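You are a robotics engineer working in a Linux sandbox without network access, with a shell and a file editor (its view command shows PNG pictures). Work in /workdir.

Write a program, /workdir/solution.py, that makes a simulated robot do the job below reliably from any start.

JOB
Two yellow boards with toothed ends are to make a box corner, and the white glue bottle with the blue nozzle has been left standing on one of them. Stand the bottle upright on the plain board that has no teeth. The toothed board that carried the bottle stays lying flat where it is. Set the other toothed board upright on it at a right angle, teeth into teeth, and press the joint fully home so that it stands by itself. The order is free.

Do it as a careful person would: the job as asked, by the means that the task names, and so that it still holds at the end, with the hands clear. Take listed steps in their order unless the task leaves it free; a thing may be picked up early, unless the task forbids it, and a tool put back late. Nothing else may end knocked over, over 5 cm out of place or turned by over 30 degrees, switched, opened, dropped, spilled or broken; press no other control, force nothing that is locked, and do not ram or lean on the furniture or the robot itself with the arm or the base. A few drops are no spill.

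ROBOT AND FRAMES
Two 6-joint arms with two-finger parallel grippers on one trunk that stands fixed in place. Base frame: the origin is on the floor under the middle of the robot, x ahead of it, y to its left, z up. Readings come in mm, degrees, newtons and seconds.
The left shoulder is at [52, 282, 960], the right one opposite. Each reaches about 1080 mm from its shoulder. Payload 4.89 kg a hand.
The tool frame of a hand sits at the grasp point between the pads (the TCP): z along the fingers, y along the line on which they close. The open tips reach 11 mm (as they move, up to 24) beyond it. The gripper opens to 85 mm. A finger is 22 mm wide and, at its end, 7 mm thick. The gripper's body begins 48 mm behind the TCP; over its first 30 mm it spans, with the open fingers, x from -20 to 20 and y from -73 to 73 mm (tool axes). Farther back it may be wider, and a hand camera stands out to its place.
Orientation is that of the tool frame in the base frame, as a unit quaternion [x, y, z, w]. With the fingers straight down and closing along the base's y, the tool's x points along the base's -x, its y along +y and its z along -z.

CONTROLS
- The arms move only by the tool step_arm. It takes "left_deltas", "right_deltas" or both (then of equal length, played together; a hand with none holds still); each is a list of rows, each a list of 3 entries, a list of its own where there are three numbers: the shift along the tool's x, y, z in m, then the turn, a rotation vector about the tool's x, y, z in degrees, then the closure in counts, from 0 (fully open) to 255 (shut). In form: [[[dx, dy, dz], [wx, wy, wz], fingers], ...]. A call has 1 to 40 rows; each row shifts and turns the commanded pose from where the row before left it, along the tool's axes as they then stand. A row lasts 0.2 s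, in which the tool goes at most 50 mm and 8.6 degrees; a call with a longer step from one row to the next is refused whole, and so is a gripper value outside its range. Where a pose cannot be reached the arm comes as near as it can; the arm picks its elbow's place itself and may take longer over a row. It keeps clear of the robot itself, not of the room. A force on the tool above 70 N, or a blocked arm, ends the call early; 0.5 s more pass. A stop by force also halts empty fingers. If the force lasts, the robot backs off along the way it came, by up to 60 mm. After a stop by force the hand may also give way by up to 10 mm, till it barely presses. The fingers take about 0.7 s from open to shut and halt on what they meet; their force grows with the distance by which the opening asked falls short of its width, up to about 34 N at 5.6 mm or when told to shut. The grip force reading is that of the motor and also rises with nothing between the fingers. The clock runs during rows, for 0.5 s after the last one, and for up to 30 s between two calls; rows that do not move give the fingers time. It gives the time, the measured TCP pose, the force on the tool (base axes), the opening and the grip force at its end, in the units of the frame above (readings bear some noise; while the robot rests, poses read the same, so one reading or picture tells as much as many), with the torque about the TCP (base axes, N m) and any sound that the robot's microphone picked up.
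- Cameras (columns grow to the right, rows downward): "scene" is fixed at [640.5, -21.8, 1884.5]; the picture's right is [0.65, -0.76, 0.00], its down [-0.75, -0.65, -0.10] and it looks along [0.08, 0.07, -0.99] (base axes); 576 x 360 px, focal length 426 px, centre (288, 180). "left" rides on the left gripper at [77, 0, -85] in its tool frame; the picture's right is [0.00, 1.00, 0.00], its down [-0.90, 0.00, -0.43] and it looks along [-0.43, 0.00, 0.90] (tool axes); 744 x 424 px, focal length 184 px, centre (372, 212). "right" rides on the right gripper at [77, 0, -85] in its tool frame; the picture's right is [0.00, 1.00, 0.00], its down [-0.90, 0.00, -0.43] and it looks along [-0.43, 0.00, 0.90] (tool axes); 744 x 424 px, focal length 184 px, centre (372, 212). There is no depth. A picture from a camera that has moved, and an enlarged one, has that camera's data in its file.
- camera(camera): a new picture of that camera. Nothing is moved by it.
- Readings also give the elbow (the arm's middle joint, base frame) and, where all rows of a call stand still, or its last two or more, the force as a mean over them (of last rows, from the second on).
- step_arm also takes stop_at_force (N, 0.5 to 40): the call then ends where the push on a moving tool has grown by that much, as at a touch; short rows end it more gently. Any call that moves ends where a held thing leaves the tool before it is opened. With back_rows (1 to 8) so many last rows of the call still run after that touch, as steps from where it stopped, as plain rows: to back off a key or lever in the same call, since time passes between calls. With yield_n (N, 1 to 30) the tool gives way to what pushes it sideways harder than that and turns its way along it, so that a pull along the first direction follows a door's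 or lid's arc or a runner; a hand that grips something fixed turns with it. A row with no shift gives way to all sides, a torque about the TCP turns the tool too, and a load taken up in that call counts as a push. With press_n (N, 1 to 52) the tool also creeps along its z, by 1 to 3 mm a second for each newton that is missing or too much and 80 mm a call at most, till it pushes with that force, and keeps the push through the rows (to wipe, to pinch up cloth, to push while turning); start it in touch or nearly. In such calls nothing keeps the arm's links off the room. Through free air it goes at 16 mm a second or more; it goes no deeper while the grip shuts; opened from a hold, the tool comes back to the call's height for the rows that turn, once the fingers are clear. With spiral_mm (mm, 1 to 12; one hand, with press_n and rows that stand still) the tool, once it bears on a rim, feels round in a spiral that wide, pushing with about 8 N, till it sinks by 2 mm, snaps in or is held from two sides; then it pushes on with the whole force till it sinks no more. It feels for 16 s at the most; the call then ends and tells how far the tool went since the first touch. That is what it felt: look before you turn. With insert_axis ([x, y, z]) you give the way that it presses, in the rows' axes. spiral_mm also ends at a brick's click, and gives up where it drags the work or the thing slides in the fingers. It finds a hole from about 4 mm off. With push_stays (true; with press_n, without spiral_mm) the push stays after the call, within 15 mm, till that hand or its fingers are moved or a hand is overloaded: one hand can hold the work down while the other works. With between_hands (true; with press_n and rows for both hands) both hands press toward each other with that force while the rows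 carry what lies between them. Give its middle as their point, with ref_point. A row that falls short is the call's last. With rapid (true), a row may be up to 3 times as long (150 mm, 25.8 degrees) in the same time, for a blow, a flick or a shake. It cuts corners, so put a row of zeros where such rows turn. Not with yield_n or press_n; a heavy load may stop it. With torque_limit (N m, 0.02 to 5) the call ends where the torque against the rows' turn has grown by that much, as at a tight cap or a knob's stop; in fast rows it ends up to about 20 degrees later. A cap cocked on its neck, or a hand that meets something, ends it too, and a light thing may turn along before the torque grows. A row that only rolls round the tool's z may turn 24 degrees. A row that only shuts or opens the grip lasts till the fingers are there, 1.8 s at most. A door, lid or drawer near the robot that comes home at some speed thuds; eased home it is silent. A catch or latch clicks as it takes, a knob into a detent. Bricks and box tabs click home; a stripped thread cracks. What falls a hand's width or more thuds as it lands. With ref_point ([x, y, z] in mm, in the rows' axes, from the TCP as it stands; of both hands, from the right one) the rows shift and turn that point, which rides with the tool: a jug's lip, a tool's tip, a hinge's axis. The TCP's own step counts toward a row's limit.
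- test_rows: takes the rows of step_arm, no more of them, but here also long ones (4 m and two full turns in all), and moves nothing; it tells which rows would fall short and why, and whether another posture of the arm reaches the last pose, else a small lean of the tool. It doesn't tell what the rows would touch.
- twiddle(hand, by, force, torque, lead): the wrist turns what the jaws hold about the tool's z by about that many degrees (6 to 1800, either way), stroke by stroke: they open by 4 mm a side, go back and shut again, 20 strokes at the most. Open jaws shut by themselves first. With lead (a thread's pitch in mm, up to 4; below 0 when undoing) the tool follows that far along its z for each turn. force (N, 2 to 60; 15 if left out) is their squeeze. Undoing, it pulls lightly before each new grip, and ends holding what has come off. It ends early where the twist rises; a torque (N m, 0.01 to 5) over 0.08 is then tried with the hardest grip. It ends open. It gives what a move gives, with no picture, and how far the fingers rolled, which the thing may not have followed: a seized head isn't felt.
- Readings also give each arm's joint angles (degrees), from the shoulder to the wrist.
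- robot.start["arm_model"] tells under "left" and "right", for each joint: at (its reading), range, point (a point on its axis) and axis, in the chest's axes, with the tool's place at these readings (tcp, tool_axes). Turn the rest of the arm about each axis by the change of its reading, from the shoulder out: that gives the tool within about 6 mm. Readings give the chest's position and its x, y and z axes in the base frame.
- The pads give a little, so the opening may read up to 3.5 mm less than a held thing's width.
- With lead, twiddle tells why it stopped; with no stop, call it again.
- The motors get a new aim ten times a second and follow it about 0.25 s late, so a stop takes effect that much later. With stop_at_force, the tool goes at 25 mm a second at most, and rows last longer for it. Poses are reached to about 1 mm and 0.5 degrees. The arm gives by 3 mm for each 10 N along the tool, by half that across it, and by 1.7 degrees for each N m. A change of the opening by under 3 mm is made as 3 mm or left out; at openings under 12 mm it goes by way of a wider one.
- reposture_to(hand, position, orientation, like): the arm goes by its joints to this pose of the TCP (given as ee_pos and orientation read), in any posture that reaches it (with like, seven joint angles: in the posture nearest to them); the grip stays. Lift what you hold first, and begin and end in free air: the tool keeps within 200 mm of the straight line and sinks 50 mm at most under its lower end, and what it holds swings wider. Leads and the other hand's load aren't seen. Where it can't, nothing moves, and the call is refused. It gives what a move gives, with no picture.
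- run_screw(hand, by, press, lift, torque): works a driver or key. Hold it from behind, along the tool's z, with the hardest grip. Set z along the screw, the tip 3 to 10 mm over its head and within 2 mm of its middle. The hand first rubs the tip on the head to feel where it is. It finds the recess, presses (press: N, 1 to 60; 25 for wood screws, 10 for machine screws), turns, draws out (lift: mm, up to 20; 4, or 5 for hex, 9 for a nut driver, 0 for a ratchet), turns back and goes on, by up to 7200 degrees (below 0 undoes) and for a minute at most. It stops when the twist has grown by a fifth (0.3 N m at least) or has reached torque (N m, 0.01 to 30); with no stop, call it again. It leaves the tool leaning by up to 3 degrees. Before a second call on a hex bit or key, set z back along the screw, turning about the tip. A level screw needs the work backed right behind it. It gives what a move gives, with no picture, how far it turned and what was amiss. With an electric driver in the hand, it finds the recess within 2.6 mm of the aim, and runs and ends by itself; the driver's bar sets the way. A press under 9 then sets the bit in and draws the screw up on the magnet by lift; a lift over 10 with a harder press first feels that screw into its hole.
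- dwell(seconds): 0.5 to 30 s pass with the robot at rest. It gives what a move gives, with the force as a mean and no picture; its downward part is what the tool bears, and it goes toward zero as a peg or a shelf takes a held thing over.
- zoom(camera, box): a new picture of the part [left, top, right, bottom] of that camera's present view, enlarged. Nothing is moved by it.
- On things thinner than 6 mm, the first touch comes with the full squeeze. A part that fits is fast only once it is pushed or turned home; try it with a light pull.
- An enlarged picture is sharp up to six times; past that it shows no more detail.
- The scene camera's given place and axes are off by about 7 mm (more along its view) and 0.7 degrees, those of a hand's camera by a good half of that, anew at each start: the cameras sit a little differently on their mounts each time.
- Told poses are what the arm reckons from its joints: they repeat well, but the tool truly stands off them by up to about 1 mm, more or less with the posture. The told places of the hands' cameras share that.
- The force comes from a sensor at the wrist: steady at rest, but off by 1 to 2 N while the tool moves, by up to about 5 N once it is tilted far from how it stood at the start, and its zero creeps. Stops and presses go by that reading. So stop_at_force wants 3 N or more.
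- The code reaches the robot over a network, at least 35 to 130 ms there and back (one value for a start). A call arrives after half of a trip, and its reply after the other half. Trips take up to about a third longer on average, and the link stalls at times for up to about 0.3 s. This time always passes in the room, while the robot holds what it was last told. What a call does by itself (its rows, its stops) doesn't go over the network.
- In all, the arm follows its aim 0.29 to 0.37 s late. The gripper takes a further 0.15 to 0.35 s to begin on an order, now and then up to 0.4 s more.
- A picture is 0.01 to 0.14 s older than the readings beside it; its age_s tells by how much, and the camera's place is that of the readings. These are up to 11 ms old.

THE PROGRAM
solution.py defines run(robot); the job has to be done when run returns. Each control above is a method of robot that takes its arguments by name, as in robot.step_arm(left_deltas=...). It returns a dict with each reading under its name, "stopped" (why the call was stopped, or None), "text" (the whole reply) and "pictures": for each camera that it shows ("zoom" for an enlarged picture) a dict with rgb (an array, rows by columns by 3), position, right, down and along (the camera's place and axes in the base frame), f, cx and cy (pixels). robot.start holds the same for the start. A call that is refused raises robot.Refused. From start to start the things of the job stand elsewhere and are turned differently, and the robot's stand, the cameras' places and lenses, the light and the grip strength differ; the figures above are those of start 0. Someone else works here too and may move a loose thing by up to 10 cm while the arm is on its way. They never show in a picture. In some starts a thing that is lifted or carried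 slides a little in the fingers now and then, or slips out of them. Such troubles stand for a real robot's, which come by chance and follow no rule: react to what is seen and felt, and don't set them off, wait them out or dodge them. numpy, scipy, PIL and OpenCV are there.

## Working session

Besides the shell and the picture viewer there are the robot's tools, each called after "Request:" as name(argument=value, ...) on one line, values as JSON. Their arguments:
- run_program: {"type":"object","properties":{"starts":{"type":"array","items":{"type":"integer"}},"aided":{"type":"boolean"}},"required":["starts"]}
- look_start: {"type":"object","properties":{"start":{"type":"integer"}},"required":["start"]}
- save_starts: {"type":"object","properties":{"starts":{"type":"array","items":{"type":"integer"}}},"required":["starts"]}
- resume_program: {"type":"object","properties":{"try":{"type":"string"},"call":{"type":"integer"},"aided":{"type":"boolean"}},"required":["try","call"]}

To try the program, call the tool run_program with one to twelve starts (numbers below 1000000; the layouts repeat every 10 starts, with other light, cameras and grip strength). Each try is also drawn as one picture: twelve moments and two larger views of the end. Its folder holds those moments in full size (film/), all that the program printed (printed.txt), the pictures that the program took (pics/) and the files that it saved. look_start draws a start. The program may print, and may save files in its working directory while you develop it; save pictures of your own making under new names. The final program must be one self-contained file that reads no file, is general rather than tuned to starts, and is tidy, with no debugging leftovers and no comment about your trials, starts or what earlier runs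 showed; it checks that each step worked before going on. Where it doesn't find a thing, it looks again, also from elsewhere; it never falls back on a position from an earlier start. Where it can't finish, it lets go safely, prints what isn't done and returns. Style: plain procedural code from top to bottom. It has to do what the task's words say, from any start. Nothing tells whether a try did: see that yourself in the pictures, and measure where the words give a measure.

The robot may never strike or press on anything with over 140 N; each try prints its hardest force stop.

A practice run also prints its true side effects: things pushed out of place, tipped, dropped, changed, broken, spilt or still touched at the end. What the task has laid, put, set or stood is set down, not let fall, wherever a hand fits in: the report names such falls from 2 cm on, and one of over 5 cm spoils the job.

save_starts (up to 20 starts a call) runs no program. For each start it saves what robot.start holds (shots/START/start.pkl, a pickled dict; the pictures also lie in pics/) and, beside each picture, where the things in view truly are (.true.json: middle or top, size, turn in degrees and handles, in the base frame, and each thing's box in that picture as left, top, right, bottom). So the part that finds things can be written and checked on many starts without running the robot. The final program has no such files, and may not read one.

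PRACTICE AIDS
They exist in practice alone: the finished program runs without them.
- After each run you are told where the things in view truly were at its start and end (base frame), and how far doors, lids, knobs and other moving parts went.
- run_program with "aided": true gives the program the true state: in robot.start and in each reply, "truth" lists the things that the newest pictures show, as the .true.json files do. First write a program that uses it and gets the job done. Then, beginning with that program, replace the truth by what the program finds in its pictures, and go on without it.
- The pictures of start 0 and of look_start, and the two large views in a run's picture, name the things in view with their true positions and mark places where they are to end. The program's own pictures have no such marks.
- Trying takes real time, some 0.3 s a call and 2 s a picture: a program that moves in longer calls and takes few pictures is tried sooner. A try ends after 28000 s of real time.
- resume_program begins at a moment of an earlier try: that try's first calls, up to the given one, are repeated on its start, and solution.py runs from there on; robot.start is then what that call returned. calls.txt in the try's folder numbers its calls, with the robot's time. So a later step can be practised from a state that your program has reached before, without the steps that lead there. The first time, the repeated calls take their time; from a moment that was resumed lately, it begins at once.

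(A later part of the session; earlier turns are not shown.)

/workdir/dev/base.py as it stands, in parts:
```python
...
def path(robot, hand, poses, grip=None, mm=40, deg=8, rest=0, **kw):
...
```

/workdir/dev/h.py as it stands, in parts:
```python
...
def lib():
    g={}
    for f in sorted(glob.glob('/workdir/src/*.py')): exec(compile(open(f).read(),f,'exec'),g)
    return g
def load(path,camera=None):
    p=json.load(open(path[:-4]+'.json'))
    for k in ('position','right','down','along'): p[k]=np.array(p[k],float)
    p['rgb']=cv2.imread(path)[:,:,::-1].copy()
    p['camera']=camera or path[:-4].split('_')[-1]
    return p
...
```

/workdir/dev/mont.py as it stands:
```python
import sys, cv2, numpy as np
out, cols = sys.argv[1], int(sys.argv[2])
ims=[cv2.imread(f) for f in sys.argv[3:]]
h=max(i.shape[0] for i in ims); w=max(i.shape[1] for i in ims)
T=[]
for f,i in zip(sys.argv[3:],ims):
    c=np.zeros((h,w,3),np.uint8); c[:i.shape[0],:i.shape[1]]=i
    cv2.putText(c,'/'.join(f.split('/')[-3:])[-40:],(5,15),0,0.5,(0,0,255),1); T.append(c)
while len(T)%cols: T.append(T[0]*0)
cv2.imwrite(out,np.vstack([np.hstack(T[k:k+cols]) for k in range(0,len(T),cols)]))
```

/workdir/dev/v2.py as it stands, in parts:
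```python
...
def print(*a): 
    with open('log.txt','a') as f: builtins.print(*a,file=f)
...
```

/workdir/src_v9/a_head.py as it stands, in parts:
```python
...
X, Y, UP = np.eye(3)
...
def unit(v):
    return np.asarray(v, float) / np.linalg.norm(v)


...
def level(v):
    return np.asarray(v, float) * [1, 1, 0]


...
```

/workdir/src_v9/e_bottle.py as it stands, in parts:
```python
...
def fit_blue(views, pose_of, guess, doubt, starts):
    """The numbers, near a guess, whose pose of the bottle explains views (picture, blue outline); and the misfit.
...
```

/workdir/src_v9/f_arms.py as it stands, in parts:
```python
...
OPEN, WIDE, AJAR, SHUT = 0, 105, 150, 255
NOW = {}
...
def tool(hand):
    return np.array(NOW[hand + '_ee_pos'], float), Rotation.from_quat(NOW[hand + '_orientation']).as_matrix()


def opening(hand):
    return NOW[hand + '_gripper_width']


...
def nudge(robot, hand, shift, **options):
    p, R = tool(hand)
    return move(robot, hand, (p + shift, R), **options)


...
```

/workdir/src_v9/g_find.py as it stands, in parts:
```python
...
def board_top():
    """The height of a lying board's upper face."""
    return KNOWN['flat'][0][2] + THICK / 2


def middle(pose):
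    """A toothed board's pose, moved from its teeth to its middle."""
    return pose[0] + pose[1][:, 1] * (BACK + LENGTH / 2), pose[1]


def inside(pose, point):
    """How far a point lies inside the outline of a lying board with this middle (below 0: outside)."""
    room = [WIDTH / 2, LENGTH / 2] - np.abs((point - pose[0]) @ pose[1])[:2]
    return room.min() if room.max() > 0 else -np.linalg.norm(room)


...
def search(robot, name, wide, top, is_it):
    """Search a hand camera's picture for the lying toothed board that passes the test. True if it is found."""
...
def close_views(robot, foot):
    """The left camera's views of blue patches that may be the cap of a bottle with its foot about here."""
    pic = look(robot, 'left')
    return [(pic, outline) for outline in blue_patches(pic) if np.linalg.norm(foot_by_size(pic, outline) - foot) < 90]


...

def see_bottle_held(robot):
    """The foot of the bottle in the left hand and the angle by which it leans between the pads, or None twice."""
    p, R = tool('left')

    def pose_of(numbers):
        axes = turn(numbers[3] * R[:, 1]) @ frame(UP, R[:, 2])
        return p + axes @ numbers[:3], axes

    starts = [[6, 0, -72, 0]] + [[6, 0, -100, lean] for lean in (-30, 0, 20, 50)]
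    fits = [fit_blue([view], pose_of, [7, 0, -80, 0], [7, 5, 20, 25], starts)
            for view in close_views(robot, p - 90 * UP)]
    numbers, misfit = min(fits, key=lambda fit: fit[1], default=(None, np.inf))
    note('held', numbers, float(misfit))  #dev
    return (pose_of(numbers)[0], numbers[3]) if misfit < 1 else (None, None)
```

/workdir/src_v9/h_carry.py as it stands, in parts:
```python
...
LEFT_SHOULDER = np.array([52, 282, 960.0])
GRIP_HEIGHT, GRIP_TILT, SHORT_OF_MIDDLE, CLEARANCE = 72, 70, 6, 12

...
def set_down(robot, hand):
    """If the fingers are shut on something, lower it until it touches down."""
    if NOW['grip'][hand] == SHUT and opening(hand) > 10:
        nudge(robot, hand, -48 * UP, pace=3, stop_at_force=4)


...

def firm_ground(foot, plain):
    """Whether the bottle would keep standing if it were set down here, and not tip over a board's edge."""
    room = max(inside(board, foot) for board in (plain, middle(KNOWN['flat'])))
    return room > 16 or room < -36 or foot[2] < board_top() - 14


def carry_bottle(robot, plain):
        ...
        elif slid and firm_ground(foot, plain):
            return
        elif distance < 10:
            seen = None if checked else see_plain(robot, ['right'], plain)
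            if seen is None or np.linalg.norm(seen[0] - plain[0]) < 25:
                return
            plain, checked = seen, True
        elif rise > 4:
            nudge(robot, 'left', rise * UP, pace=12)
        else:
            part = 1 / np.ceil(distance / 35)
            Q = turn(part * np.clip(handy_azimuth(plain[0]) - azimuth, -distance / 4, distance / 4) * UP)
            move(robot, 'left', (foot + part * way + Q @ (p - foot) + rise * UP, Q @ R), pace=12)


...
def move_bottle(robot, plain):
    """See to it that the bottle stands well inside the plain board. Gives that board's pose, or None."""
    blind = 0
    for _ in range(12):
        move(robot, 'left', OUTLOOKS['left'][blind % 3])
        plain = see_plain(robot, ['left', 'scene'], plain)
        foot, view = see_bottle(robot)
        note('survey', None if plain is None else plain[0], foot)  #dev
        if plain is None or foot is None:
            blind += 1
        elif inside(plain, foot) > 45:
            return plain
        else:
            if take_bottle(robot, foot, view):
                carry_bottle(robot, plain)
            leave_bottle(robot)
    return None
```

```bash
cd /workdir && grep -n "held\|bottle\|two views\|survey\|move left" runs/044_start1274/log.txt | sed -n 20,62p | cut -c1-170; echo; grep -n "held\|bottle\|two views\|survey\|move left" runs/041_start244/log.txt | sed -n 26,62p | cut -c1-170; cat runs/044_start1274/calls.txt | sed -n 36,70p | tr '\n' ';'
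```

```text
31:  33.7 move left [677.3, 86.0, 973.2] off [-0.78, 0.05, -0.12] [-0.05, -0.05, -0.23] F [-1.9, -0.9, 2.0] w 41.2 
32:  33.7 held [5.28, -1.33, -72.93, -2.51] 0.11
33:  35.5 move left [684.2, 117.9, 974.1] off [0.3, -0.11, 0.84] [0.02, -0.06, 0.16] F [-2.3, -1.1, 6.3] w 41.2 
34:  35.5 held [10.65, -0.63, -104.09, -0.91] 0.17
35:  36.8 move left [684.2, 117.9, 974.1] off [0.0, 0.0, 48.0] [-0.04, -0.05, -0.06] F [-1.6, -1.5, 5.3] w 41.2 stopped in row 2 (left hand): the force on the tool change
36:  38.5 move left [684.1, 117.9, 974.0] off [-0.1, 0.0, -0.1] [0.11, -0.01, 0.11] F [-1.6, -1.2, 4.5] w 84.8 
37:  41.7 move left [669.2, 220.2, 1217.9] off [0.88, 0.2, -0.27] [-0.12, 0.1, 0.02] F [-1.6, -1.0, 4.4] w 84.8 
38:  46.5 move left [600.6, 219.9, 1230.3] off [0.6, -0.1, 0.3] [0.0, -0.15, 0.0] F [-0.7, -0.4, -0.3] w 84.8 
40:  46.5 survey [742.94, 404.7, 878.64] [673.55, 91.92, 882.53]
41:  50.7 move left [694.1, 210.1, 1172.9] off [-0.29, 0.0, 0.37] [-0.17, 0.4, -0.18] F [-0.3, -0.4, 2.5] w 84.8 
43:  50.7 two views [683.88, 84.93, 867.31] 0.5
44:  54.3 move left [684.4, 251.0, 1027.0] off [0.52, 0.32, -0.46] [0.28, -0.4, 0.28] F [-1.2, -0.6, 4.8] w 84.8 
46:  54.3 bottle [684.17, 86.27, 869.47] 0.21
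47:  57.0 move left [683.0, 162.7, 967.5] off [-1.17, -0.05, 0.38] [0.1, 0.14, 0.2] F [-1.3, -0.6, 4.4] w 84.8 
48:  57.0 bottle [684.0, 87.37, 870.09] 0.27
49:  58.9 move left [684.4, 93.2, 942.7] off [0.4, -0.17, 0.61] [-0.3, -0.15, -0.49] F [-1.0, -0.7, 5.1] w 84.8 
50:  58.9 bottle [683.89, 85.7, 868.73] 0.33
51:  61.5 move left [684.6, 93.3, 942.8] off [0.2, 0.1, 0.1] [0.0, 0.0, 0.0] F [-1.2, -0.7, 4.9] w 42.5 
52:  61.5 held [-3.79, -1.68, -73.7, -9.62] 0.18
53:  63.7 move left [684.0, 93.5, 973.2] off [-0.6, 0.2, -1.06] [0.25, 0.17, 0.26] F [-1.7, -0.9, 2.0] w 42.5 
54:  63.7 held [-5.65, -1.11, -73.53, -1.57] 0.15
55:  67.1 move left [684.3, 93.9, 943.5] off [0.3, 0.4, 18.3] [-0.06, -0.04, -0.18] F [-1.9, -0.8, 5.5] w 42.5 stopped in row 12 (left hand): the force on the tool change
56:  68.7 move left [684.2, 93.9, 943.4] off [-0.1, 0.0, -0.1] [-0.1, 0.0, -0.0] F [-1.7, -0.8, 5.1] w 84.8 
57:  72.2 move left [684.1, 201.8, 1219.6] off [-0.86, -0.37, 1.04] [0.11, -0.01, 0.11] F [-1.8, -1.0, 4.7] w 84.8 
58:  77.0 move left [601.1, 219.9, 1229.7] off [1.1, -0.1, -0.3] [-0.02, -0.01, 0.11] F [-0.9, -0.6, -0.8] w 84.8 
60:  77.0 survey [743.12, 404.93, 879.04] [673.5, 102.28, 881.96]
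61:  81.9 move left [641.8, 217.6, 1172.5] off [-0.64, -0.59, 0.54] [-0.17, -0.01, -0.2] F [-0.7, -0.3, 2.4] w 84.8 
63:  81.9 two views [683.08, 95.17, 868.65] 0.38
64:  85.4 move left [654.7, 258.6, 1028.3] off [0.4, 0.2, -0.49] [0.11, 0.03, -0.21] F [-1.6, -0.3, 4.4] w 84.8 
66:  85.4 bottle [682.49, 95.39, 869.54] 0.2
67:  88.2 move left [668.9, 170.7, 967.3] off [-0.31, -0.01, 0.1] [-0.11, -0.03, 0.02] F [-2.0, -0.6, 4.5] w 84.8 
68:  88.2 bottle [682.06, 98.79, 870.83] 0.22
69:  90.0 move left [681.6, 105.2, 942.2] off [0.58, 0.5, -0.63] [0.07, 0.03, 0.09] F [-1.9, -0.6, 4.2] w 84.8 
70:  90.0 bottle [682.25, 97.41, 870.12] 0.14
71:  91.9 move left [681.7, 105.3, 942.7] off [0.1, 0.1, 0.5] [-0.06, -0.07, 0.04] F [-2.1, -0.5, 4.4] w 41.5 
72:  91.9 held [4.78, -1.82, -72.42, -2.3] 0.11
73:  93.7 move left [681.6, 104.9, 972.7] off [-0.1, -0.4, -0.47] [0.06, 0.07, -0.04] F [-1.8, -0.8, 1.3] w 41.5 
74:  93.7 held [4.55, -1.61, -72.2, -2.62] 0.13
75:  95.5 move left [688.2, 139.4, 973.2] off [-0.33, 0.95, 0.25] [0.02, -0.02, 0.09] F [-2.0, -1.3, 1.7] w 41.5 
76:  95.5 held [4.11, -1.87, -72.27, -3.02] 0.13
77:  97.2 move left [695.2, 172.1, 972.8] off [-0.06, -0.64, -0.19] [0.03, 0.04, -0.22] F [-2.1, -1.1, 1.5] w 41.5 
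78:  97.2 held [4.17, -1.41, -72.39, -3.08] 0.14
79:  99.0 move left [702.3, 205.7, 973.4] off [0.09, 0.21, 0.28] [-0.01, 0.04, 0.04] F [-2.4, -0.8, 1.5] w 41.5 

37:  38.4 move left [685.0, 121.7, 1000.7] off [-0.04, 0.82, -0.77] [0.02, 0.08, 0.05] F [0.4, 0.8, -2.7] w 41.2 
38:  38.4 held [10.7, -0.0, -100.71, 1.14] 0.21
39:  41.7 move left [685.0, 121.5, 970.2] off [0.0, -0.2, 17.5] [0.0, 0.0, 0.0] F [-0.6, 1.0, 1.8] w 41.2 stopped in row 12 (left hand): the force on the tool changed by 
40:  43.2 move left [685.0, 121.5, 970.2] off [0.0, 0.0, 0.0] [0.0, 0.0, 0.0] F [-0.7, 1.1, 1.5] w 85.2 
41:  46.5 move left [668.9, 224.3, 1218.9] off [-0.26, 0.65, -0.13] [0.0, 0.0, 0.0] F [-0.2, 1.2, -0.2] w 85.2 
42:  51.2 move left [600.2, 219.2, 1230.5] off [0.2, -0.8, 0.5] [-0.13, 0.1, 0.09] F [0.7, 0.8, 1.0] w 85.2 
44:  51.2 survey [744.53, 404.93, 879.5] [675.14, 91.17, 883.57]
45:  54.9 move left [735.1, 195.0, 1172.8] off [-0.04, -0.09, -0.77] [0.02, -0.06, -0.28] F [0.2, 0.7, -0.1] w 85.2 
47:  54.9 two views [686.0, 84.58, 867.96] 0.41
48:  58.6 move left [728.3, 244.7, 1028.6] off [-0.6, 0.02, 0.5] [0.23, 0.08, -0.15] F [0.5, 0.6, -0.3] w 85.2 
50:  58.6 bottle [686.82, 86.32, 870.05] 0.25
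51:  61.2 move left [707.0, 160.3, 967.4] off [0.39, 0.11, -0.3] [-0.26, -0.01, 0.06] F [-0.3, 0.6, -0.5] w 85.2 
52:  61.2 bottle [686.89, 86.75, 869.78] 0.33
53:  63.1 move left [688.4, 92.6, 942.1] off [-0.04, 0.06, 0.32] [0.07, 0.24, 0.05] F [0.8, 0.8, 0.1] w 85.2 
54:  63.1 bottle [686.64, 85.27, 868.44] 0.44
55:  65.5 move left [688.5, 92.9, 942.4] off [0.1, 0.3, 0.3] [-0.17, 0.07, 0.07] F [-0.8, 1.9, 0.2] w 44.4 
56:  65.5 held [-2.16, 1.65, -73.31, -9.87] 0.16
57:  67.7 move left [688.4, 92.2, 974.4] off [-0.1, -0.7, -0.06] [0.23, -0.23, 0.18] F [0.1, 0.4, -3.4] w 44.0 
58:  67.7 held [-4.65, 1.23, -73.17, -2.23] 0.11
59:  71.0 move left [688.6, 92.7, 943.3] off [0.2, 0.5, 16.9] [0.04, -0.08, 0.17] F [0.0, 1.1, -0.7] w 44.0 stopped in row 12 (left hand): the force on the tool changed b
60:  72.5 move left [688.6, 92.7, 943.3] off [0.0, 0.0, 0.0] [-0.01, -0.1, -0.12] F [-0.2, 0.4, -0.1] w 85.2 
61:  76.0 move left [716.5, 197.0, 1219.2] off [0.54, -0.41, 0.05] [0.01, 0.1, 0.12] F [-0.4, 0.2, -1.0] w 85.2 
62:  80.4 move left [600.0, 221.0, 1230.6] off [0.0, 1.0, 0.6] [-0.05, 0.32, -0.36] F [1.1, 0.5, 1.5] w 85.2 
64:  80.4 survey [744.5, 404.51, 879.62] [678.95, 100.67, 882.56]
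65:  84.9 move left [658.6, 218.8, 1172.4] off [0.49, -0.05, -0.16] [-0.2, -0.08, 0.1] F [-0.1, 1.0, 1.3] w 85.2 
67:  84.9 two views [688.05, 94.31, 869.42] 0.34
68:  88.3 move left [688.5, 260.1, 1029.9] off [0.45, 0.05, 0.34] [-0.12, -0.23, -0.33] F [-0.8, 1.1, -0.2] w 85.2 
70:  88.3 bottle [688.03, 93.65, 869.58] 0.25
71:  91.1 move left [688.2, 169.7, 966.8] off [0.17, -0.43, -0.43] [0.33, 0.05, 0.07] F [1.1, 0.8, 0.1] w 85.2 
72:  91.1 bottle [687.84, 96.11, 870.35] 0.16
73:  92.9 move left [688.3, 102.3, 942.6] off [0.46, 0.19, 0.25] [0.04, -0.06, 0.34] F [0.2, 1.2, -0.3] w 85.2 
74:  92.9 bottle [687.75, 96.36, 870.18] 0.14
75:  94.7 move left [687.7, 101.8, 942.9] off [-0.6, -0.5, 0.3] [-0.23, 0.04, -0.23] F [0.3, 0.9, -0.6] w 41.6 
76:  94.7 held [2.85, -0.4, -72.61, -2.19] 0.13
77:  96.5 move left [688.3, 102.1, 973.0] off [0.6, 0.3, -0.89] [0.0, 0.0, 0.0] F [0.8, 0.6, -2.7] w 41.6 
78:  96.5 held [3.36, -0.46, -72.43, -1.6] 0.12
79:  98.2 move left [694.1, 135.6, 974.2] off [-0.42, -0.27, 0.48] [0.18, 0.03, -0.25] F [-0.3, 1.0, -2.8] w 41.6 
36 33.7 s camera;37 35.5 s step_arm;38 35.6 s camera;39 36.8 s step_arm;40 38.5 s step_arm;41 41.7 s step_arm;42 46.5 s step_arm;43 46.5 s zoom;44 46.8 s camera;45 46.9 s zoom;46 50.7 s step_arm;47 50.8 s zoom;48 51.3 s camera;49 51.5 s zoom;50 54.3 s step_arm;51 54.4 s zoom;52 54.9 s camera;53 57.0 s step_arm;54 57.1 s camera;55 58.9 s step_arm;56 59.0 s camera;57 61.5 s step_arm;58 61.6 s camera;59 63.7 s step_arm;60 63.8 s camera;61 67.1 s step_arm;62 68.7 s step_arm;63 72.2 s step_arm;64 77.0 s step_arm;65 77.0 s zoom;66 77.3 s camera;67 77.4 s zoom;68 81.9 s step_arm;69 81.9 s zoom;70 82.4 s camera;
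```

```bash
cd /workdir && ls runs/044_start1274/pics | grep png | sed -n 20,50p | tr '\n' ' '
```

```text
028_left.png 030_left.png 032_left.png 035_left.png 037_left.png 039_left.png 042_left.png 044_left.png 050_zoom.png 051_left.png 053_zoom.png 055_zoom.png 056_left.png 057_zoom.png 060_zoom.png 061_left.png 063_left.png 065_left.png 068_left.png 070_left.png 077_zoom.png 078_left.png 080_zoom.png 082_zoom.png 083_left.png 085_zoom.png 087_zoom.png 088_left.png 091_left.png 093_left.png 095_left.png 
```

```bash
cd /workdir && R=runs/044_start1274/pics; python3 dev/mont.py m.png 2 $R/051_left.png $R/053_zoom.png $R/056_left.png $R/057_zoom.png $R/061_left.png $R/063_left.png
```

```text
(no output)
```

View /workdir/m.png

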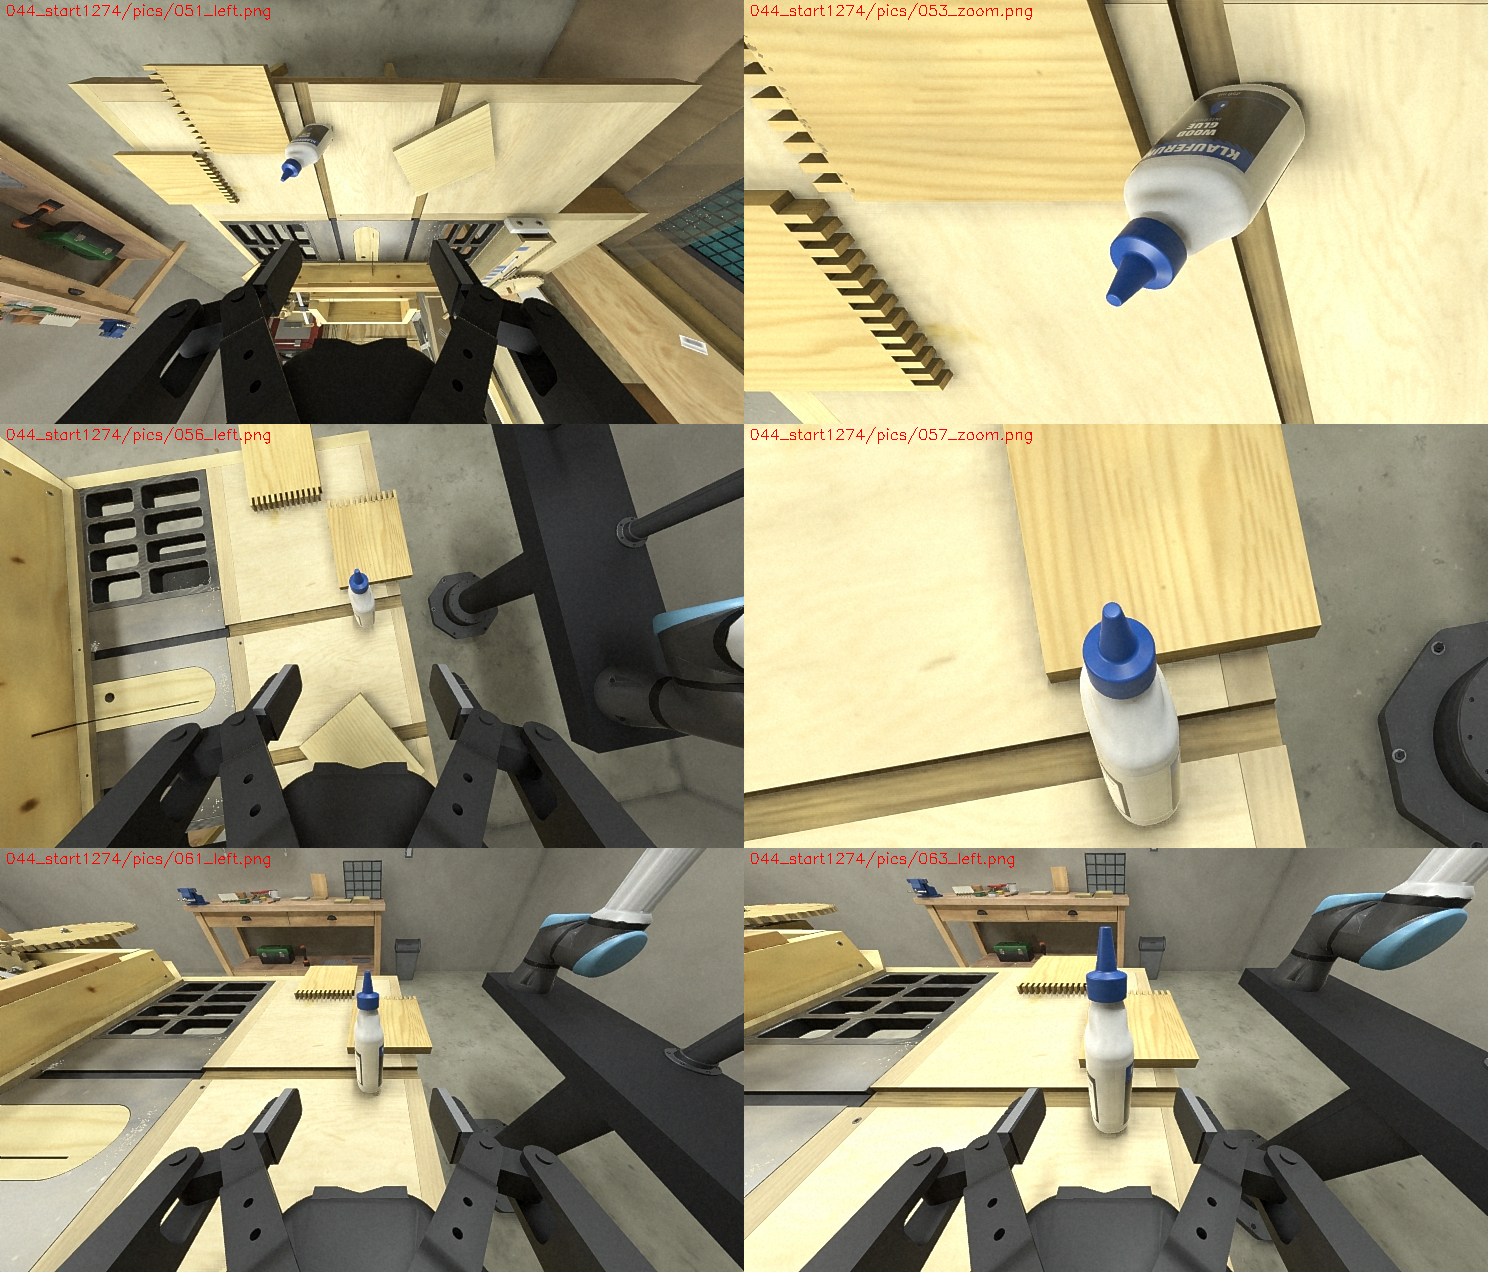

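```bash
cd /workdir && cat src/b_edges.py | sed -n 1,70p; grep -n "set_down" src/*.py; for d in runs/04[0-5]*; do grep -m1 -B1 " held " $d/log.txt | head -1 | sed 's/.* w //' ; done | sort -n | uniq -c | awk '{printf "%s×%s ", $2,$1}'; cat dev/f6.py; cat dev/h.py
```

```text
# ---------------------------------------------------------------- pictures and edges

def project(pic, points):
    d = np.asarray(points, float) - pic['position']
    depth = np.maximum(d @ pic['along'], 1e-3)
    return np.stack([pic['cx'] + pic['f'] * (d @ pic['right']) / depth,
                     pic['cy'] + pic['f'] * (d @ pic['down']) / depth], -1)


def ray(pic, uv):
    u, v = (np.asarray(uv) - [pic['cx'], pic['cy']]) / pic['f']
    return unit(pic['along'] + u * pic['right'] + v * pic['down'])


def in_sight(pic, uv):
    """Which pixels lie in the picture and clear of the hand's own fingers."""
    rows, columns = pic['rgb'].shape[:2]
    inside = (uv > 4).all(-1) & (uv[..., 0] < columns - 4) & (uv[..., 1] < rows - 4)
    if pic['camera'] == 'scene':
        return inside
    u, v = (uv[..., 0] - pic['cx']) / pic['f'], (uv[..., 1] - pic['cy']) / pic['f']
    return inside & ((v < 0.12) | (np.abs(u) > 0.48 + v))


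def sample(image, uv):
    """The image's values at any array of pixel places."""
    places = (uv.reshape(-1, 2) - 0.5).astype(np.float32)
    count = len(places)
    places = np.vstack([places, np.zeros((-count % 1024, 2), np.float32)]).reshape(-1, 1024, 2)
    values = cv2.remap(image, places, None, cv2.INTER_LINEAR, borderMode=cv2.BORDER_REPLICATE)
    return values.reshape(-1, *image.shape[2:])[:count].reshape(*uv.shape[:-1], *image.shape[2:])


def smooth(pic):
    if 'smooth' not in pic:
        pic['smooth'] = cv2.GaussianBlur(pic['rgb'].astype(np.float32), (0, 0), 0.8)
    return pic['smooth']


def edge_field(image, faint=0.02):
    """Cosine and sine of twice the gradient's direction, fading out where the edge is faint."""
    logs = np.log(image + 20)
    gx, gy = (cv2.Sobel(logs, cv2.CV_32F, dx, 1 - dx) / 8 for dx in (1, 0))
    xx, xy, yy = (gx * gx).sum(2), (gx * gy).sum(2), (gy * gy).sum(2)
    return np.dstack([xx - yy, 2 * xy]) / (xx + yy + faint ** 2)[..., None]


def hidden(eye, points, shape, pose):
    """Which points the board hides from the eye."""
    p, R = pose
    origin, way = (eye - p) @ R, (points - eye) @ R
    way = np.where(np.abs(way) < 1e-9, 1e-9, way)[:, None]
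    t0, t1 = (shape['low'] + 0.03 - origin) / way, (shape['high'] - 0.03 - origin) / way
    near, far = np.minimum(t0, t1).max(2), np.maximum(t0, t1).min(2)
    return ((near < far) & (near < 1) & (far > 0)).any(1)


def seen_edges(pic, shape, pose, step, boards):
    """Points on the edges in view: place and direction on the board, edge number, pixel, pixels per mm."""
    p, R = pose
    span = shape['b'] - shape['a']
    length = np.linalg.norm(span, axis=1)
    count = np.maximum(1, length // step).astype(int)
    edge = np.repeat(np.arange(len(span)), count)
    part = np.concatenate([(np.arange(n) + 0.5) / n - 0.5 for n in count])
    way = span[edge] / length[edge, None]
    local = shape['a'][edge] + span[edge] / 2 + (part * (length[edge] - 2))[:, None] * way
    points = local @ R.T + p
    uv = project(pic, points)
src/h_carry.py:26:def set_down(robot, hand):
src/h_carry.py:101:    set_down(robot, 'left')
src/i_join.py:196:    set_down(robot, 'right')
src/i_join.py:344:    set_down(robot, 'right')
41.0×6 41.1×12 41.2×33 41.3×16 41.6×1 41.7×1 42.0×2 42.1×1 
_count = {}
def _first(name):
    _count[name] = _count.get(name, 0) + 1
    return _count[name]
_carry = carry_bottle
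CASES = [(40, 100, 0), (30, 106, 10), (84, 90, 6), (55, 90, 6), (45, 102, -6)]
def carry_bottle(robot, plain):
    if _first('carry') == 1:
        tilt, h, short = CASES[int(abs(robot.start['left_ee_pos'][0]) * 10) % len(CASES)]
        foot, lean = see_bottle_held(robot)
        az = azimuth_of(tool('left')[1][:, 2])
        fingers(robot, 'left', OPEN)
        move(robot, 'left', (foot + h * UP - short * heading(az), leaning(az, tilt, 1)), pace=8, swing=5, stop_at_force=4)
        fingers(robot, 'left', SHUT)
        nudge(robot, 'left', 10 * UP)
        move(robot, 'left', (tool('left')[0], leaning(az, 70, 1)), swing=5)
        note('FAULT lean', 70 - tilt, h, short)
    return _carry(robot, plain)
def join_boards(robot):
    return True
_run = run
def run(robot):
    _count.clear()
    _run(robot)
import json, cv2, numpy as np, glob, re, time, os, sys
np.set_printoptions(precision=2, suppress=True, linewidth=200)
def lib():
    g={}
    for f in sorted(glob.glob('/workdir/src/*.py')): exec(compile(open(f).read(),f,'exec'),g)
    return g
def load(path,camera=None):
    p=json.load(open(path[:-4]+'.json'))
    for k in ('position','right','down','along'): p[k]=np.array(p[k],float)
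    p['rgb']=cv2.imread(path)[:,:,::-1].copy()
    p['camera']=camera or path[:-4].split('_')[-1]
    return p
def truth(start):
    T={}
    for f in glob.glob('/workdir/shots/%d/pics/*.true.json'%(start%10))+glob.glob('/workdir/shots/%d/pics/*.true.json'%(start%10+10)):
        for t in json.load(open(f))['things']: T[t['name'].replace('yellow pine ','')]=t
    if 'end board' not in T: T['end board']={'centre':list(np.array(T['side board']['centre'])+[168,-223,0]),'yaw':90}
    return T
def draw(g,pic,boards,scale=1):
    im=cv2.resize(pic['rgb'],None,fx=scale,fy=scale,interpolation=cv2.INTER_CUBIC)
    for k,b in enumerate(boards):
        uv=g['seen_edges'](pic,*b,2,boards)[3]
        for u in uv: cv2.circle(im,(int((u[0]*scale-.5)*16),int((u[1]*scale-.5)*16)),10,[(255,0,0),(0,0,255),(0,160,0)][k%3],-1,cv2.LINE_AA,4)
    return im[:,:,::-1]
```

```bash
cd /workdir && cat > dev/groove.py <<'E'
import sys; sys.path.insert(0,'dev')
from h import *
import ast
g=lib(); UP=g['UP'];X=g['X'];Y=g['Y']
for d in sorted(glob.glob('runs/04[45]_*')):
    L=open(d+'/log.txt').read()
    m=re.search(r'survey (\[.*?\]) (\[.*?\])',L); plain,foot=[np.array(ast.literal_eval(x)) for x in m.groups()]
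    pics=[f for f in sorted(glob.glob(d+'/pics/*_left.png'))][2:4]
    pic=load(pics[0]); 
    way=g['unit'](g['level'](plain-foot)); out=[]
    for s in range(40,int(np.linalg.norm(plain-foot))-90,12):
        pt=g['level'](foot+s*way)+(plain[2]-9.5)*UP
        sh=g['sample'](g['smooth'](pic),g['project'](pic,pt+g['lattice']([X,Y],[20,20],4))).sum(-1)
        out.append('%2d'%(100*sh.min()/sh.max()))
    print(d[9:].ljust(11),' '.join(out))
E
python3 dev/groove.py
```

```text
start1271   44 44 41 39 53 53 47 44 52 66 94 89 84 85
start1272   48 47 48 47 57 57 51 56 58 89 96 96 96 95 96 96 95 95 95 95 94 94 94 83 70 76 80 82
start1273   40 55 56 57 58 59 58 52 57 60 93
start1274   37 36 35 34 39 39 34 50 57 94 97 97 96 96 94 94 94 94 95 91 71 55 52 52 52 51
start1275   44 44 45 43 56 55 52 53 61 87 94 94 95
start1276   61 56 49 47 57 56 47 43 44 44 45 47
start1277   53 57 54 48 56 56 55 50 55 58 97 96 95 94 95 89 76 54 52 53 56
start1278   33 69 66 64 51 52 51 47 48 50
start1279   32 43 46 43 49 50 50 47 59 51 53 57 68
start1280   56 59 57 55 53 53 49 49 60 87 94 94 95
start1281   55 41 37 38 44 49 47 41 56 61 96 92 87 88
start1282   44 43 42 41 54 54 47 53 54 87 95 96 95 94 94 95 94 94 94 94 92 93 90 77 74 75 75 79
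start50283  36 36 40 42 49 49 42 42 47 57 91
start50284  50 47 49 45 45 51 51 45 55 60 97 98 97 97 97 96 96 96 96 97 91 65 60 62 58 60
start50285  47 38 37 35 45 46 42 41 55 66 88 91 94
start50286  38 65 54 50 49 50 50 44 46 47 46 47
start50287  50 60 62 58 54 61 61 52 55 57 87 96 95 95 95 93 84 66 56 55 57
start50288  40 59 60 57 46 47 45 44 44 50
start50289  40 38 39 36 49 49 45 55 60 49 50 53 65
start50290  36 53 54 51 55 56 56 50 59 64 92 91 92
start50291  49 47 45 41 41 51 50 46 53 62 92 95 95 94
start50292  57 59 58 55 62 62 55 54 56 84 95 95 95 95 96 96 96 96 95 95 94 93 93 76 54 57 62 66
start50293  37 43 44 43 52 53 51 47 54 59 91
start50294  47 36 38 34 40 44 44 40 55 60 95 96 95 94 94 95 94 94 94 94 88 54 53 53 53 53
```

```bash
cd /workdir && cat src/i_join.py
```

```text
# ---------------------------------------------------------------- standing the loose board up

# Places of the upright board's teeth in the joint's axes (along the row, outward, up), from home.
BESIDE, OVER = np.array([0, 33, 0.0]), np.array([-0.1, 3, DEPTH + 2])
END_GRIP, TOP_GRIP, PALM = 13, 30, 48
HIGH_WATCH, LOW_WATCH = (170, 340), (78, 150)


def lying_axes(pose):
    """A lying toothed board's axes with z up: along its teeth, toward their tips, up."""
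    return frame(UP, np.cross(pose[1][:, 1], UP))


def joint_axes(flat):
    """Along the flat board's row of teeth, toward their tips, and across its upper face."""
    return flat[1] * [1, 1, np.sign(flat[1][2, 2])]


def mated(flat, offset):
    """The pose of the upright board, teeth down and fit to mesh, at this offset from home."""
    row, _, up = joint_axes(flat).T
    return flat[0] + joint_axes(flat) @ offset, np.column_stack([-row, -up, np.cross(row, up)])


def offset_of(board, flat):
    return (board[0] - flat[0]) @ joint_axes(flat)


def top_of(board):
    return board[0] + BACK * board[1][:, 1]


def grip_depth(board):
    return (tool('right')[0] - top_of(board)) @ board[1][:, 1]


def steer(robot, board, goal, **options):
    """Move the held board to a pose. Gives where it should now be."""
    before = tool('right')
    move(robot, 'right', carried(before, board, goal), **options)
    KNOWN['upright'] = carried(board, before, tool('right'))
    return KNOWN['upright']


def watching(back, height):
    """A pose of the left hand over the flat board, facing its teeth."""
    out = lying_axes(KNOWN['flat'])[:, 1]
    return KNOWN['flat'][0] - back * out + height * UP, leaning(azimuth_of(out), 35, -1)


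def watch_joint(robot):
    """Bring the left camera close to the flat board's teeth. True if it sees them."""
    move(robot, 'left', watching(*HIGH_WATCH))
    last = KNOWN['flat'][0]
    if not sight(robot, 'left', 'flat'):
        wide = look(robot, 'left')
        if not search(robot, 'flat', wide, board_top(), lambda pose: np.linalg.norm(pose[0] - last) < 125):
            return False
    move(robot, 'left', watching(*LOW_WATCH))
    return sight(robot, 'left', 'flat')


def best_fit(pic, starts, doubt, reaches, others):
    """Of a toothed board's fits from several starts, the one that most edge points speak for: merit, pose, share."""
    fits = [fit_board(pic, TOOTHED, start, doubt, reaches, others) for start in starts]
    return max(((len(lone_edges(pic, TOOTHED, pose, others)[0]) * (share - 0.5), pose, share)
                for pose, share, _ in fits), key=lambda fit: fit[0])


def match_upright(pic, guess, spans, least=0.65):
    """The upright board near a guess, or None. It may have slid down and twisted in the fingers.

    Every height is tried by itself, since rows of teeth also fit fairly well at wrong heights.
    """
    others = [(TOOTHED, KNOWN['flat'])]
    row, _, across = guess[1].T
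    drops, fits = np.arange(-3, max(0, offset_of(guess, KNOWN['flat'])[2]) + 2, 3), []
    for twists, span in (((-1, 0, 1), spans[0]), (np.arange(-18, 19, 1.5), max(spans[0], 36))):
        shifts = lattice([row, across, UP], [span, spans[1], 1.5], 1.5)
        starts = [slide_board(pic, TOOTHED, swung((guess[0] - drop * UP, guess[1]), across, twists), shifts, 1, others)
                  for drop in drops]
        fits.append(best_fit(pic, starts, [3, 3, 3, 0.4, 1, 0.7], (1.5, 1, 0.5, 0.3), others))
        merit, board, share = max(fits, key=lambda fit: fit[0])
        if share > 0.75:
            break
    note('upright', offset_of(guess, KNOWN['flat']), '->', offset_of(board, KNOWN['flat']), turn_of(board[1] @ mated(KNOWN['flat'], OVER)[1].T), share, float(merit), 'depth', float(grip_depth(board)))  #dev
    if share < least:
        return None
    KNOWN['upright'] = board
    return board


def see_upright(robot, guess, spans=(30, 3)):
    """The upright board as the left camera sees it whole, or None. spans: how far along and across it may be."""
    return match_upright(look_at_board(robot, 'left', [guess], spans[0]), guess, spans)


def straight_over(board, tilt=0):
    """Tool axes over a board: fingers down or tilted along its row of teeth, the camera toward the robot."""
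    row = board[1][:, 0]
    return leaning(azimuth_of(row * np.sign(row[0])), tilt, -1)


def draw_out(robot, distance):
    """Slide the lying loose board toward its plain end with the fingertips, so that it juts out farther."""
    board = KNOWN['loose']
    ahead, R = lying_axes(board)[:, 1], straight_over(board, 25)
    spot = board[0] - 75 * ahead + THICK / 2 * UP
    if move(robot, 'right', (spot + 120 * UP, R), (spot + 28 * UP, R), grip=OPEN):
        nudge(robot, 'right', -24 * UP, pace=3, stop_at_force=4)
        pressed = tool('right')[0] - 7 * UP
        drawn = pressed - (distance + 4) * ahead
        move(robot, 'right', (pressed, R), (drawn, R), (drawn + 36 * UP, R), pace=3)
        lay_anew('loose', (board[0] - distance * ahead, board[1]))


def grip_lying(robot):
    """Take the loose board by the plain end, which juts out over the bench's edge. True if it is held."""
    side_grip = frame([1, 1, 0], np.array([-1, 1, 0]))
    stations = [([-20, 70, 150], frame([0.26, 0, -0.97], heading(-110))),
                ([-60, -60, 170], frame([1, 0, -1], np.array([-1, 0, -1]))),
                ([-20, -70, 120], side_grip), ([0, -45, 0], side_grip), ([0, 0, 0], side_grip)]
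    for offset, R in stations:
        axes = lying_axes(KNOWN['loose'])
        pose = (KNOWN['loose'][0] + axes @ (offset + (BACK + END_GRIP) * Y), axes @ R)
        if offset[2] > 0:
            move(robot, 'right', pose, grip=WIDE, swing=6)
            if not sight(robot, 'right', 'loose') or abs(KNOWN['loose'][0][2] - KNOWN['flat'][0][2]) > 8:
                return False
        elif not move(robot, 'right', pose, pace=25 if offset[1] else 5, stop_at_force=5):
            if NOW['stopped']:
                short = np.linalg.norm(tool('right')[0] - pose[0]) - offset[1]
                leave_board(robot)
                draw_out(robot, min(short, 40) + 12)
            return False
    pose, share, _ = match_lying(look_at_board(robot, 'left', [KNOWN['loose']], 12), KNOWN['loose'])
    note('leftview', pose[0] - KNOWN['loose'][0], share)  #dev
    unmoved = share > 0.55 and np.linalg.norm(level(pose[0] - KNOWN['loose'][0])) < 10
    fit_to_mesh = KNOWN['loose'][1][:, 0] @ mated(KNOWN['flat'], BESIDE)[1][:, 0] > 0
    return unmoved and fit_to_mesh and shut_on_board(robot)


def shut_on_board(robot):
    fingers(robot, 'right', SHUT)
    return abs(opening('right') - THICK) < 4


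def tip_up(robot):
    """Swing the gripped board up about the tips of its teeth, clear of the flat one. Gives its pose, or None."""
    lying, grip = KNOWN['loose'], tool('right')
    side, ahead, _ = lying_axes(lying).T
    pivot = lying[0] + DEPTH / 2 * ahead - THICK / 2 * UP
    draw = max(10, BESIDE[1] - offset_of((pivot + THICK / 2 * ahead, None), KNOWN['flat'])[1])
    poses = []
    for angle in range(0, 91, 5):
        Q, lift = turn(-angle * side), 1 + 3 * np.sin(np.radians(angle))
        poses.append((pivot + lift * UP - draw * min(1, angle / 30) * ahead + Q @ (grip[0] - pivot), Q @ grip[1]))
    KNOWN['upright'] = carried(lying, grip, poses[-1])
    move(robot, 'right', *poses)
    board = carried(lying, grip, tool('right'))
    angle = np.linalg.norm(turn_of(board[1] @ lying[1].T))
    if angle < 86 and opening('right') > 12:
        move(robot, 'right', *poses[int(angle // 5)::-1])
    return board if angle >= 86 else None


def bring_beside(robot, board):
    """Carry the upright board just over the bench to its place beside the joint. Gives its pose, or None."""
    goal = mated(KNOWN['flat'], BESIDE + 4 * UP)
    for _ in range(12):
        board = see_upright(robot, board, (45, 6))
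        if board is None or opening('right') < 12:
            return None
        way = goal[0] - board[0]
        distance = np.linalg.norm(level(way))
        if distance < 8:
            return board
        step = level(way) / np.ceil(distance / 70) + way[2] * UP * (grip_depth(board) > 7)
        board = steer(robot, board, (board[0] + step, goal[1]), pace=12)
    return None


def from_top(board, depth, tilt=0):
    """The tool's pose so far down the middle of the upright board's top."""
    return top_of(board) - depth * UP, straight_over(board, tilt)


def grip_top(robot, board):
    """Set the upright board down and take it anew from straight above. Gives its pose, or None."""
    upright = (board[0], frame(level(board[1][:, 2]), level(board[1][:, 0])))
    if board[1][2, 1] > -np.cos(np.radians(1.5)):
        board = steer(robot, board, upright, pace=8, swing=3)
    before = tool('right')
    set_down(robot, 'right')
    board = carried(board, before, tool('right'))
    fingers(robot, 'right', AJAR)
    board = see_upright(robot, board)
    if board is None:
        return None
    (p, R), (goal, down) = tool('right'), from_top(board, TOP_GRIP)
    move(robot, 'right', (p, down), (goal - R[:, 1] * ((goal - p) @ R[:, 1]), down), pace=8, swing=6)
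    return see_upright(robot, board) if shut_on_board(robot) else None


def take_lying(robot):
    """Find the lying loose board and stand it beside the joint, held from above. Gives its pose, or None."""
    if not find_loose(robot):
        return None
    KNOWN.pop('upright', None)
    if not (watch_joint(robot) and grip_lying(robot)):
        return None
    board = tip_up(robot)
    board = board and bring_beside(robot, board)
    return board and grip_top(robot, board)


def find_standing(robot):
    """The loose board, if it stands near where it was last upright, or None."""
    if 'upright' not in KNOWN:
        return None
    guess = mated(KNOWN['flat'], level(offset_of(KNOWN['upright'], KNOWN['flat'])) + OVER[2] * UP)
    return match_upright(look_at_board(robot, 'left', [guess], 75), guess, (75, 33), least=0.73)


def take_standing(robot, board):
    """Take the standing board again, and bring it to the joint if it isn't there. Gives its pose, or None."""
    near = np.linalg.norm(level(offset_of(board, KNOWN['flat']))) < 50
    goal, R = from_top(board, TOP_GRIP) if near else from_top(board, END_GRIP + 3, 45)
    move(robot, 'right', (goal + 110 * UP, R), grip=OPEN)
    if not (move(robot, 'right', (goal, R), pace=5, stop_at_force=3) and shut_on_board(robot)):
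        return None
    if near:
        return see_joint(robot, board)
    board = bring_beside(robot, steer(robot, board, (board[0] + 4 * UP, board[1])))
    return board and grip_top(robot, board)


# ---------------------------------------------------------------- making the joint

def match_flat(pic, board):
    """Follow the flat board, which the upright one may have pushed, in a picture of both. True if it is seen.

    Every width of the gap between them is tried by itself, since meshed teeth hide one another.
    """
    (p, R), others = KNOWN['flat'], [(TOOTHED, board)]
    row, out, _ = joint_axes((p, R)).T
    _, gap, height = offset_of(board, (p, R))
    for span in (0 if height > 11 else 5, 20):
        ways = np.unique(np.minimum(np.arange(-span, span + 1, 2.5), gap if height < DEPTH - 1.5 else np.inf))
        twists, shifts = np.arange(-span, span + 1, 5) / 4, lattice([row], [span], 1)
        starts = [slide_board(pic, TOOTHED, swung((p + way * out, R), UP, twists), shifts, 1, others) for way in ways]
        _, flat, share = best_fit(pic, starts, [2, 2, 0.5, 0.1, 0.1, 0.5], (2, 1.5, 1, 0.5, 0.3), others)
        note('joint', offset_of(board, flat), 'flat', flat[0], share)  #dev
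        if share > 0.65:
            KNOWN['flat'] = flat
            return True
    return False


def see_joint(robot, guess):
    """Measure both boards in one close picture of the teeth. Gives the upright one's pose, or None."""
    marks = np.array([(-84, -35, 45), (84, -35, 45), (0, -90, 10), (0, 15, 48)])
    pic = look_closer(robot, 'left', KNOWN['flat'][0] + marks @ joint_axes(KNOWN['flat']).T)
    board = match_upright(pic, guess, (5, 3)) or see_upright(robot, guess)
    return board if board and match_flat(pic, board) else None


def mesh_teeth(robot, board):
    """Bring the held board's teeth over the gaps and let them sink in. Gives its pose, or None."""
    misses = 0
    for _ in range(40):
        flat = KNOWN['flat']
        offset, aim = offset_of(board, flat), OVER + X * (0, 0.25, -0.25)[misses % 3]
        skew = np.linalg.norm(turn_of(mated(flat, aim)[1] @ board[1].T))
        if grip_depth(board) < 16:
            board = grip_top(robot, board)
        elif offset[2] < DEPTH - 1.5 and offset[1] < 10 and skew < 2:
            return board
        elif offset[2] < DEPTH + 1:
            board = steer(robot, board, (board[0] + (DEPTH + 4 - offset[2]) * UP, board[1]), pace=8)
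        elif skew < 0.7 and (np.abs(offset - aim) < [0.3, 1, 1]).all():
            board = steer(robot, board, (board[0] - 5 * UP, board[1]), pace=1, rest=2)
            misses += 1
        else:
            far = np.linalg.norm(offset - aim) > 10
            goal = mated(flat, aim + 2 * far * UP)
            board = steer(robot, board, (goal[0], goal[1] if skew > 0.5 else board[1]), pace=4, rest=2,
                          **({'stop_at_force': 6} if far else {}))
        board = board and see_joint(robot, board)
        if board is None or opening('right') < 12:
            return None
    return None


def seat(robot, board, shove):
    """Hold the meshed board halfway down and slide it in to the roots of the other's teeth. Gives its pose, or None.

    shove: how much farther in to go than the pictures ask for.
    """
    for _ in range(7):
        _, outward, height = offset_of(board, KNOWN['flat'])
        if height < 11 and outward + shove < 1:
            return board
        if not 5 < height < 11:
            shift = (9 - height) * UP
        else:
            shift, shove = -(outward + shove + 0.2) * joint_axes(KNOWN['flat'])[:, 1], 0
        board = see_joint(robot, steer(robot, board, (board[0] + shift, board[1]), pace=1.5, stop_at_force=12))
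        if board is None:
            return None
    return board


def press_with_palm(robot, force):
    """Open the fingers around the meshed board, press on its top with the palm and come away."""
    home = mated(KNOWN['flat'], np.zeros(3))
    fingers(robot, 'right', WIDE)
    move(robot, 'right', from_top(home, PALM - 14), pace=15, stop_at_force=10)
    move(robot, 'right', from_top(home, PALM + 26), pace=2, stop_at_force=force)
    move(robot, 'right', from_top(home, -35), pace=20)


def joint_is_home(robot):
    """Whether the joint has snapped in, and the board stands square and at the bottom of the gaps."""
    board = see_joint(robot, mated(KNOWN['flat'], 9 * UP))
    return (board is not None and NOW['snapped'] and (np.abs(offset_of(board, KNOWN['flat'])) < 2.5).all()
            and abs(board[1][2, 1]) > np.cos(np.radians(2)))


def press_home(robot):
    """Press the seated board in with the fingers, then home with the palm. True if it then stands there."""
    nudge(robot, 'right', -24 * UP, pace=1.5, stop_at_force=28)
    for force in (36, 40):
        press_with_palm(robot, force)
        if joint_is_home(robot):
            return True
    return False


def leave_board(robot):
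    """Set down what the right hand holds, open it and draw it back and up."""
    set_down(robot, 'right')
    fingers(robot, 'right', WIDE)
    p, R = tool('right')
    if p[2] < board_top() + 250:
        back = p - 60 * R[:, 2]
        move(robot, 'right', (back, R), (level(back) + (board_top() + 290) * UP, R), pace=25)
    move(robot, 'right', OUTLOOKS['right'][0])


def join_boards(robot):
    """Stand the loose board up and press it into the flat one. True if the joint is made."""
    pressed = False
    for _ in range(8):
        standing = find_standing(robot)
        board = take_standing(robot, standing) if standing else take_lying(robot)
        board = board and mesh_teeth(robot, board)
        board = board and seat(robot, board, shove=4 if pressed and not NOW['snapped'] else 0)
        pressed = board is not None
        joined = pressed and press_home(robot)
        leave_board(robot)
        if joined:
            return True
    return False
```

```bash
cd /workdir && python3 - <<'E'
import re
p='src/h_carry.py'; s=open(p).read()
s=s.replace("CLEARANCE = 72, 70, 6, 12","CLEARANCE = 54, 70, 6, 12")
s=s.replace('''def set_down(robot, hand):
    """If the fingers are shut on something, lower it until it touches down."""
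    if NOW['grip'][hand] == SHUT and opening(hand) > 10:
        nudge(robot, hand, -48 * UP, pace=3, stop_at_force=4)
''','''def set_down(robot, hand, reach=48):
    """If the fingers are shut on something, lower it until it touches down."""
    if NOW['grip'][hand] == SHUT and opening(hand) > 10:
        nudge(robot, hand, -reach * UP, pace=3, stop_at_force=4)
''')
s=s.replace('''def carry_bottle(robot, plain):''','''def to_firm_ground(foot, plain):
    """The shortest shift along the bottle's way, ahead or back, that takes it well onto firm ground."""
    ahead = unit(level(plain[0] - foot))
    firm = [reach for reach in range(-60, 200, 4)
            if all(firm_ground(foot + (reach + spare) * ahead, plain) for spare in (-7, 0, 7))]
    return min(firm, key=abs, default=35) * ahead


def carry_bottle(robot, plain):''')
s=s.replace('''            nudge(robot, 'left', rise * UP, pace=12)
        else:
''','''            nudge(robot, 'left', rise * UP, pace=12)
        elif slid:
            nudge(robot, 'left', to_firm_ground(foot, plain), pace=12)
        else:
''')
s=s.replace("""    set_down(robot, 'left')
""","""    set_down(robot, 'left', tool('left')[0][2] - board_top() - 20)
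""")
s=s.replace("elif inside(plain, foot) > 45:","elif np.linalg.norm(level(foot - plain[0])) < 32:")
s=s.replace("See to it that the bottle stands well inside the plain board.","See to it that the bottle stands about the plain board's middle.")
open(p,'w').write(s)
E
cat > dev/f7.py <<'E'
def join_boards(robot):
    return True
E
python3 dev/build.py dev/f7.py; grep -n "starts = \[\[6" -A3 src/g_find.py
```

```text
1321 lines
166:    starts = [[6, 0, -72, 0]] + [[6, 0, -100, lean] for lean in (-30, 0, 20, 50)]
167-    fits = [fit_blue([view], pose_of, [7, 0, -80, 0], [7, 5, 20, 25], starts)
168-            for view in close_views(robot, p - 90 * UP)]
169-    numbers, misfit = min(fits, key=lambda fit: fit[1], default=(None, np.inf))
```

```bash
cd /workdir && python3 - <<'E'
p='src/g_find.py'; s=open(p).read()
i=s.index("def see_bottle_held"); held=s[i:]; s=s[:i].rstrip('\n')+'\n'
open(p,'w').write(s)
held=held.replace("""    starts = [[6, 0, -72, 0]] + [[6, 0, -100, lean] for lean in (-30, 0, 20, 50)]
    fits = [fit_blue([view], pose_of, [7, 0, -80, 0], [7, 5, 20, 25], starts)
            for view in close_views(robot, p - 90 * UP)]
""","""    gripped = np.array([SHORT_OF_MIDDLE, 0, -GRIP_HEIGHT, 0])
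    starts = [gripped] + [gripped + [0, 0, -30, lean] for lean in (-30, 0, 20, 40)]
    fits = [fit_blue([view], pose_of, gripped + [1, 0, -10, 0], [7, 5, 20, 25], starts)
            for view in close_views(robot, p - (GRIP_HEIGHT + 20) * UP)]
""")
p='src/h_carry.py'; s=open(p).read()
s=s.replace("def firm_ground(",held.rstrip('\n')+"\n\n\ndef firm_ground(",1)
open(p,'w').write(s)
E
python3 dev/build.py dev/f7.py; cat dev/build.py
```

```text
1322 lines
import glob, sys, re
final = 'final' in sys.argv
text = ''.join(open(f).read() for f in sorted(glob.glob('/workdir/src/*.py')))
if final:
    text = ''.join(l for l in text.splitlines(True) if not l.rstrip().endswith('#dev'))
for extra in sys.argv[1:]:
    if extra.endswith('.py'): text += open(extra).read()
open('/workdir/solution.py', 'w').write(text)
compile(text, 'solution.py', 'exec'); print(len(text.splitlines()), 'lines')
```

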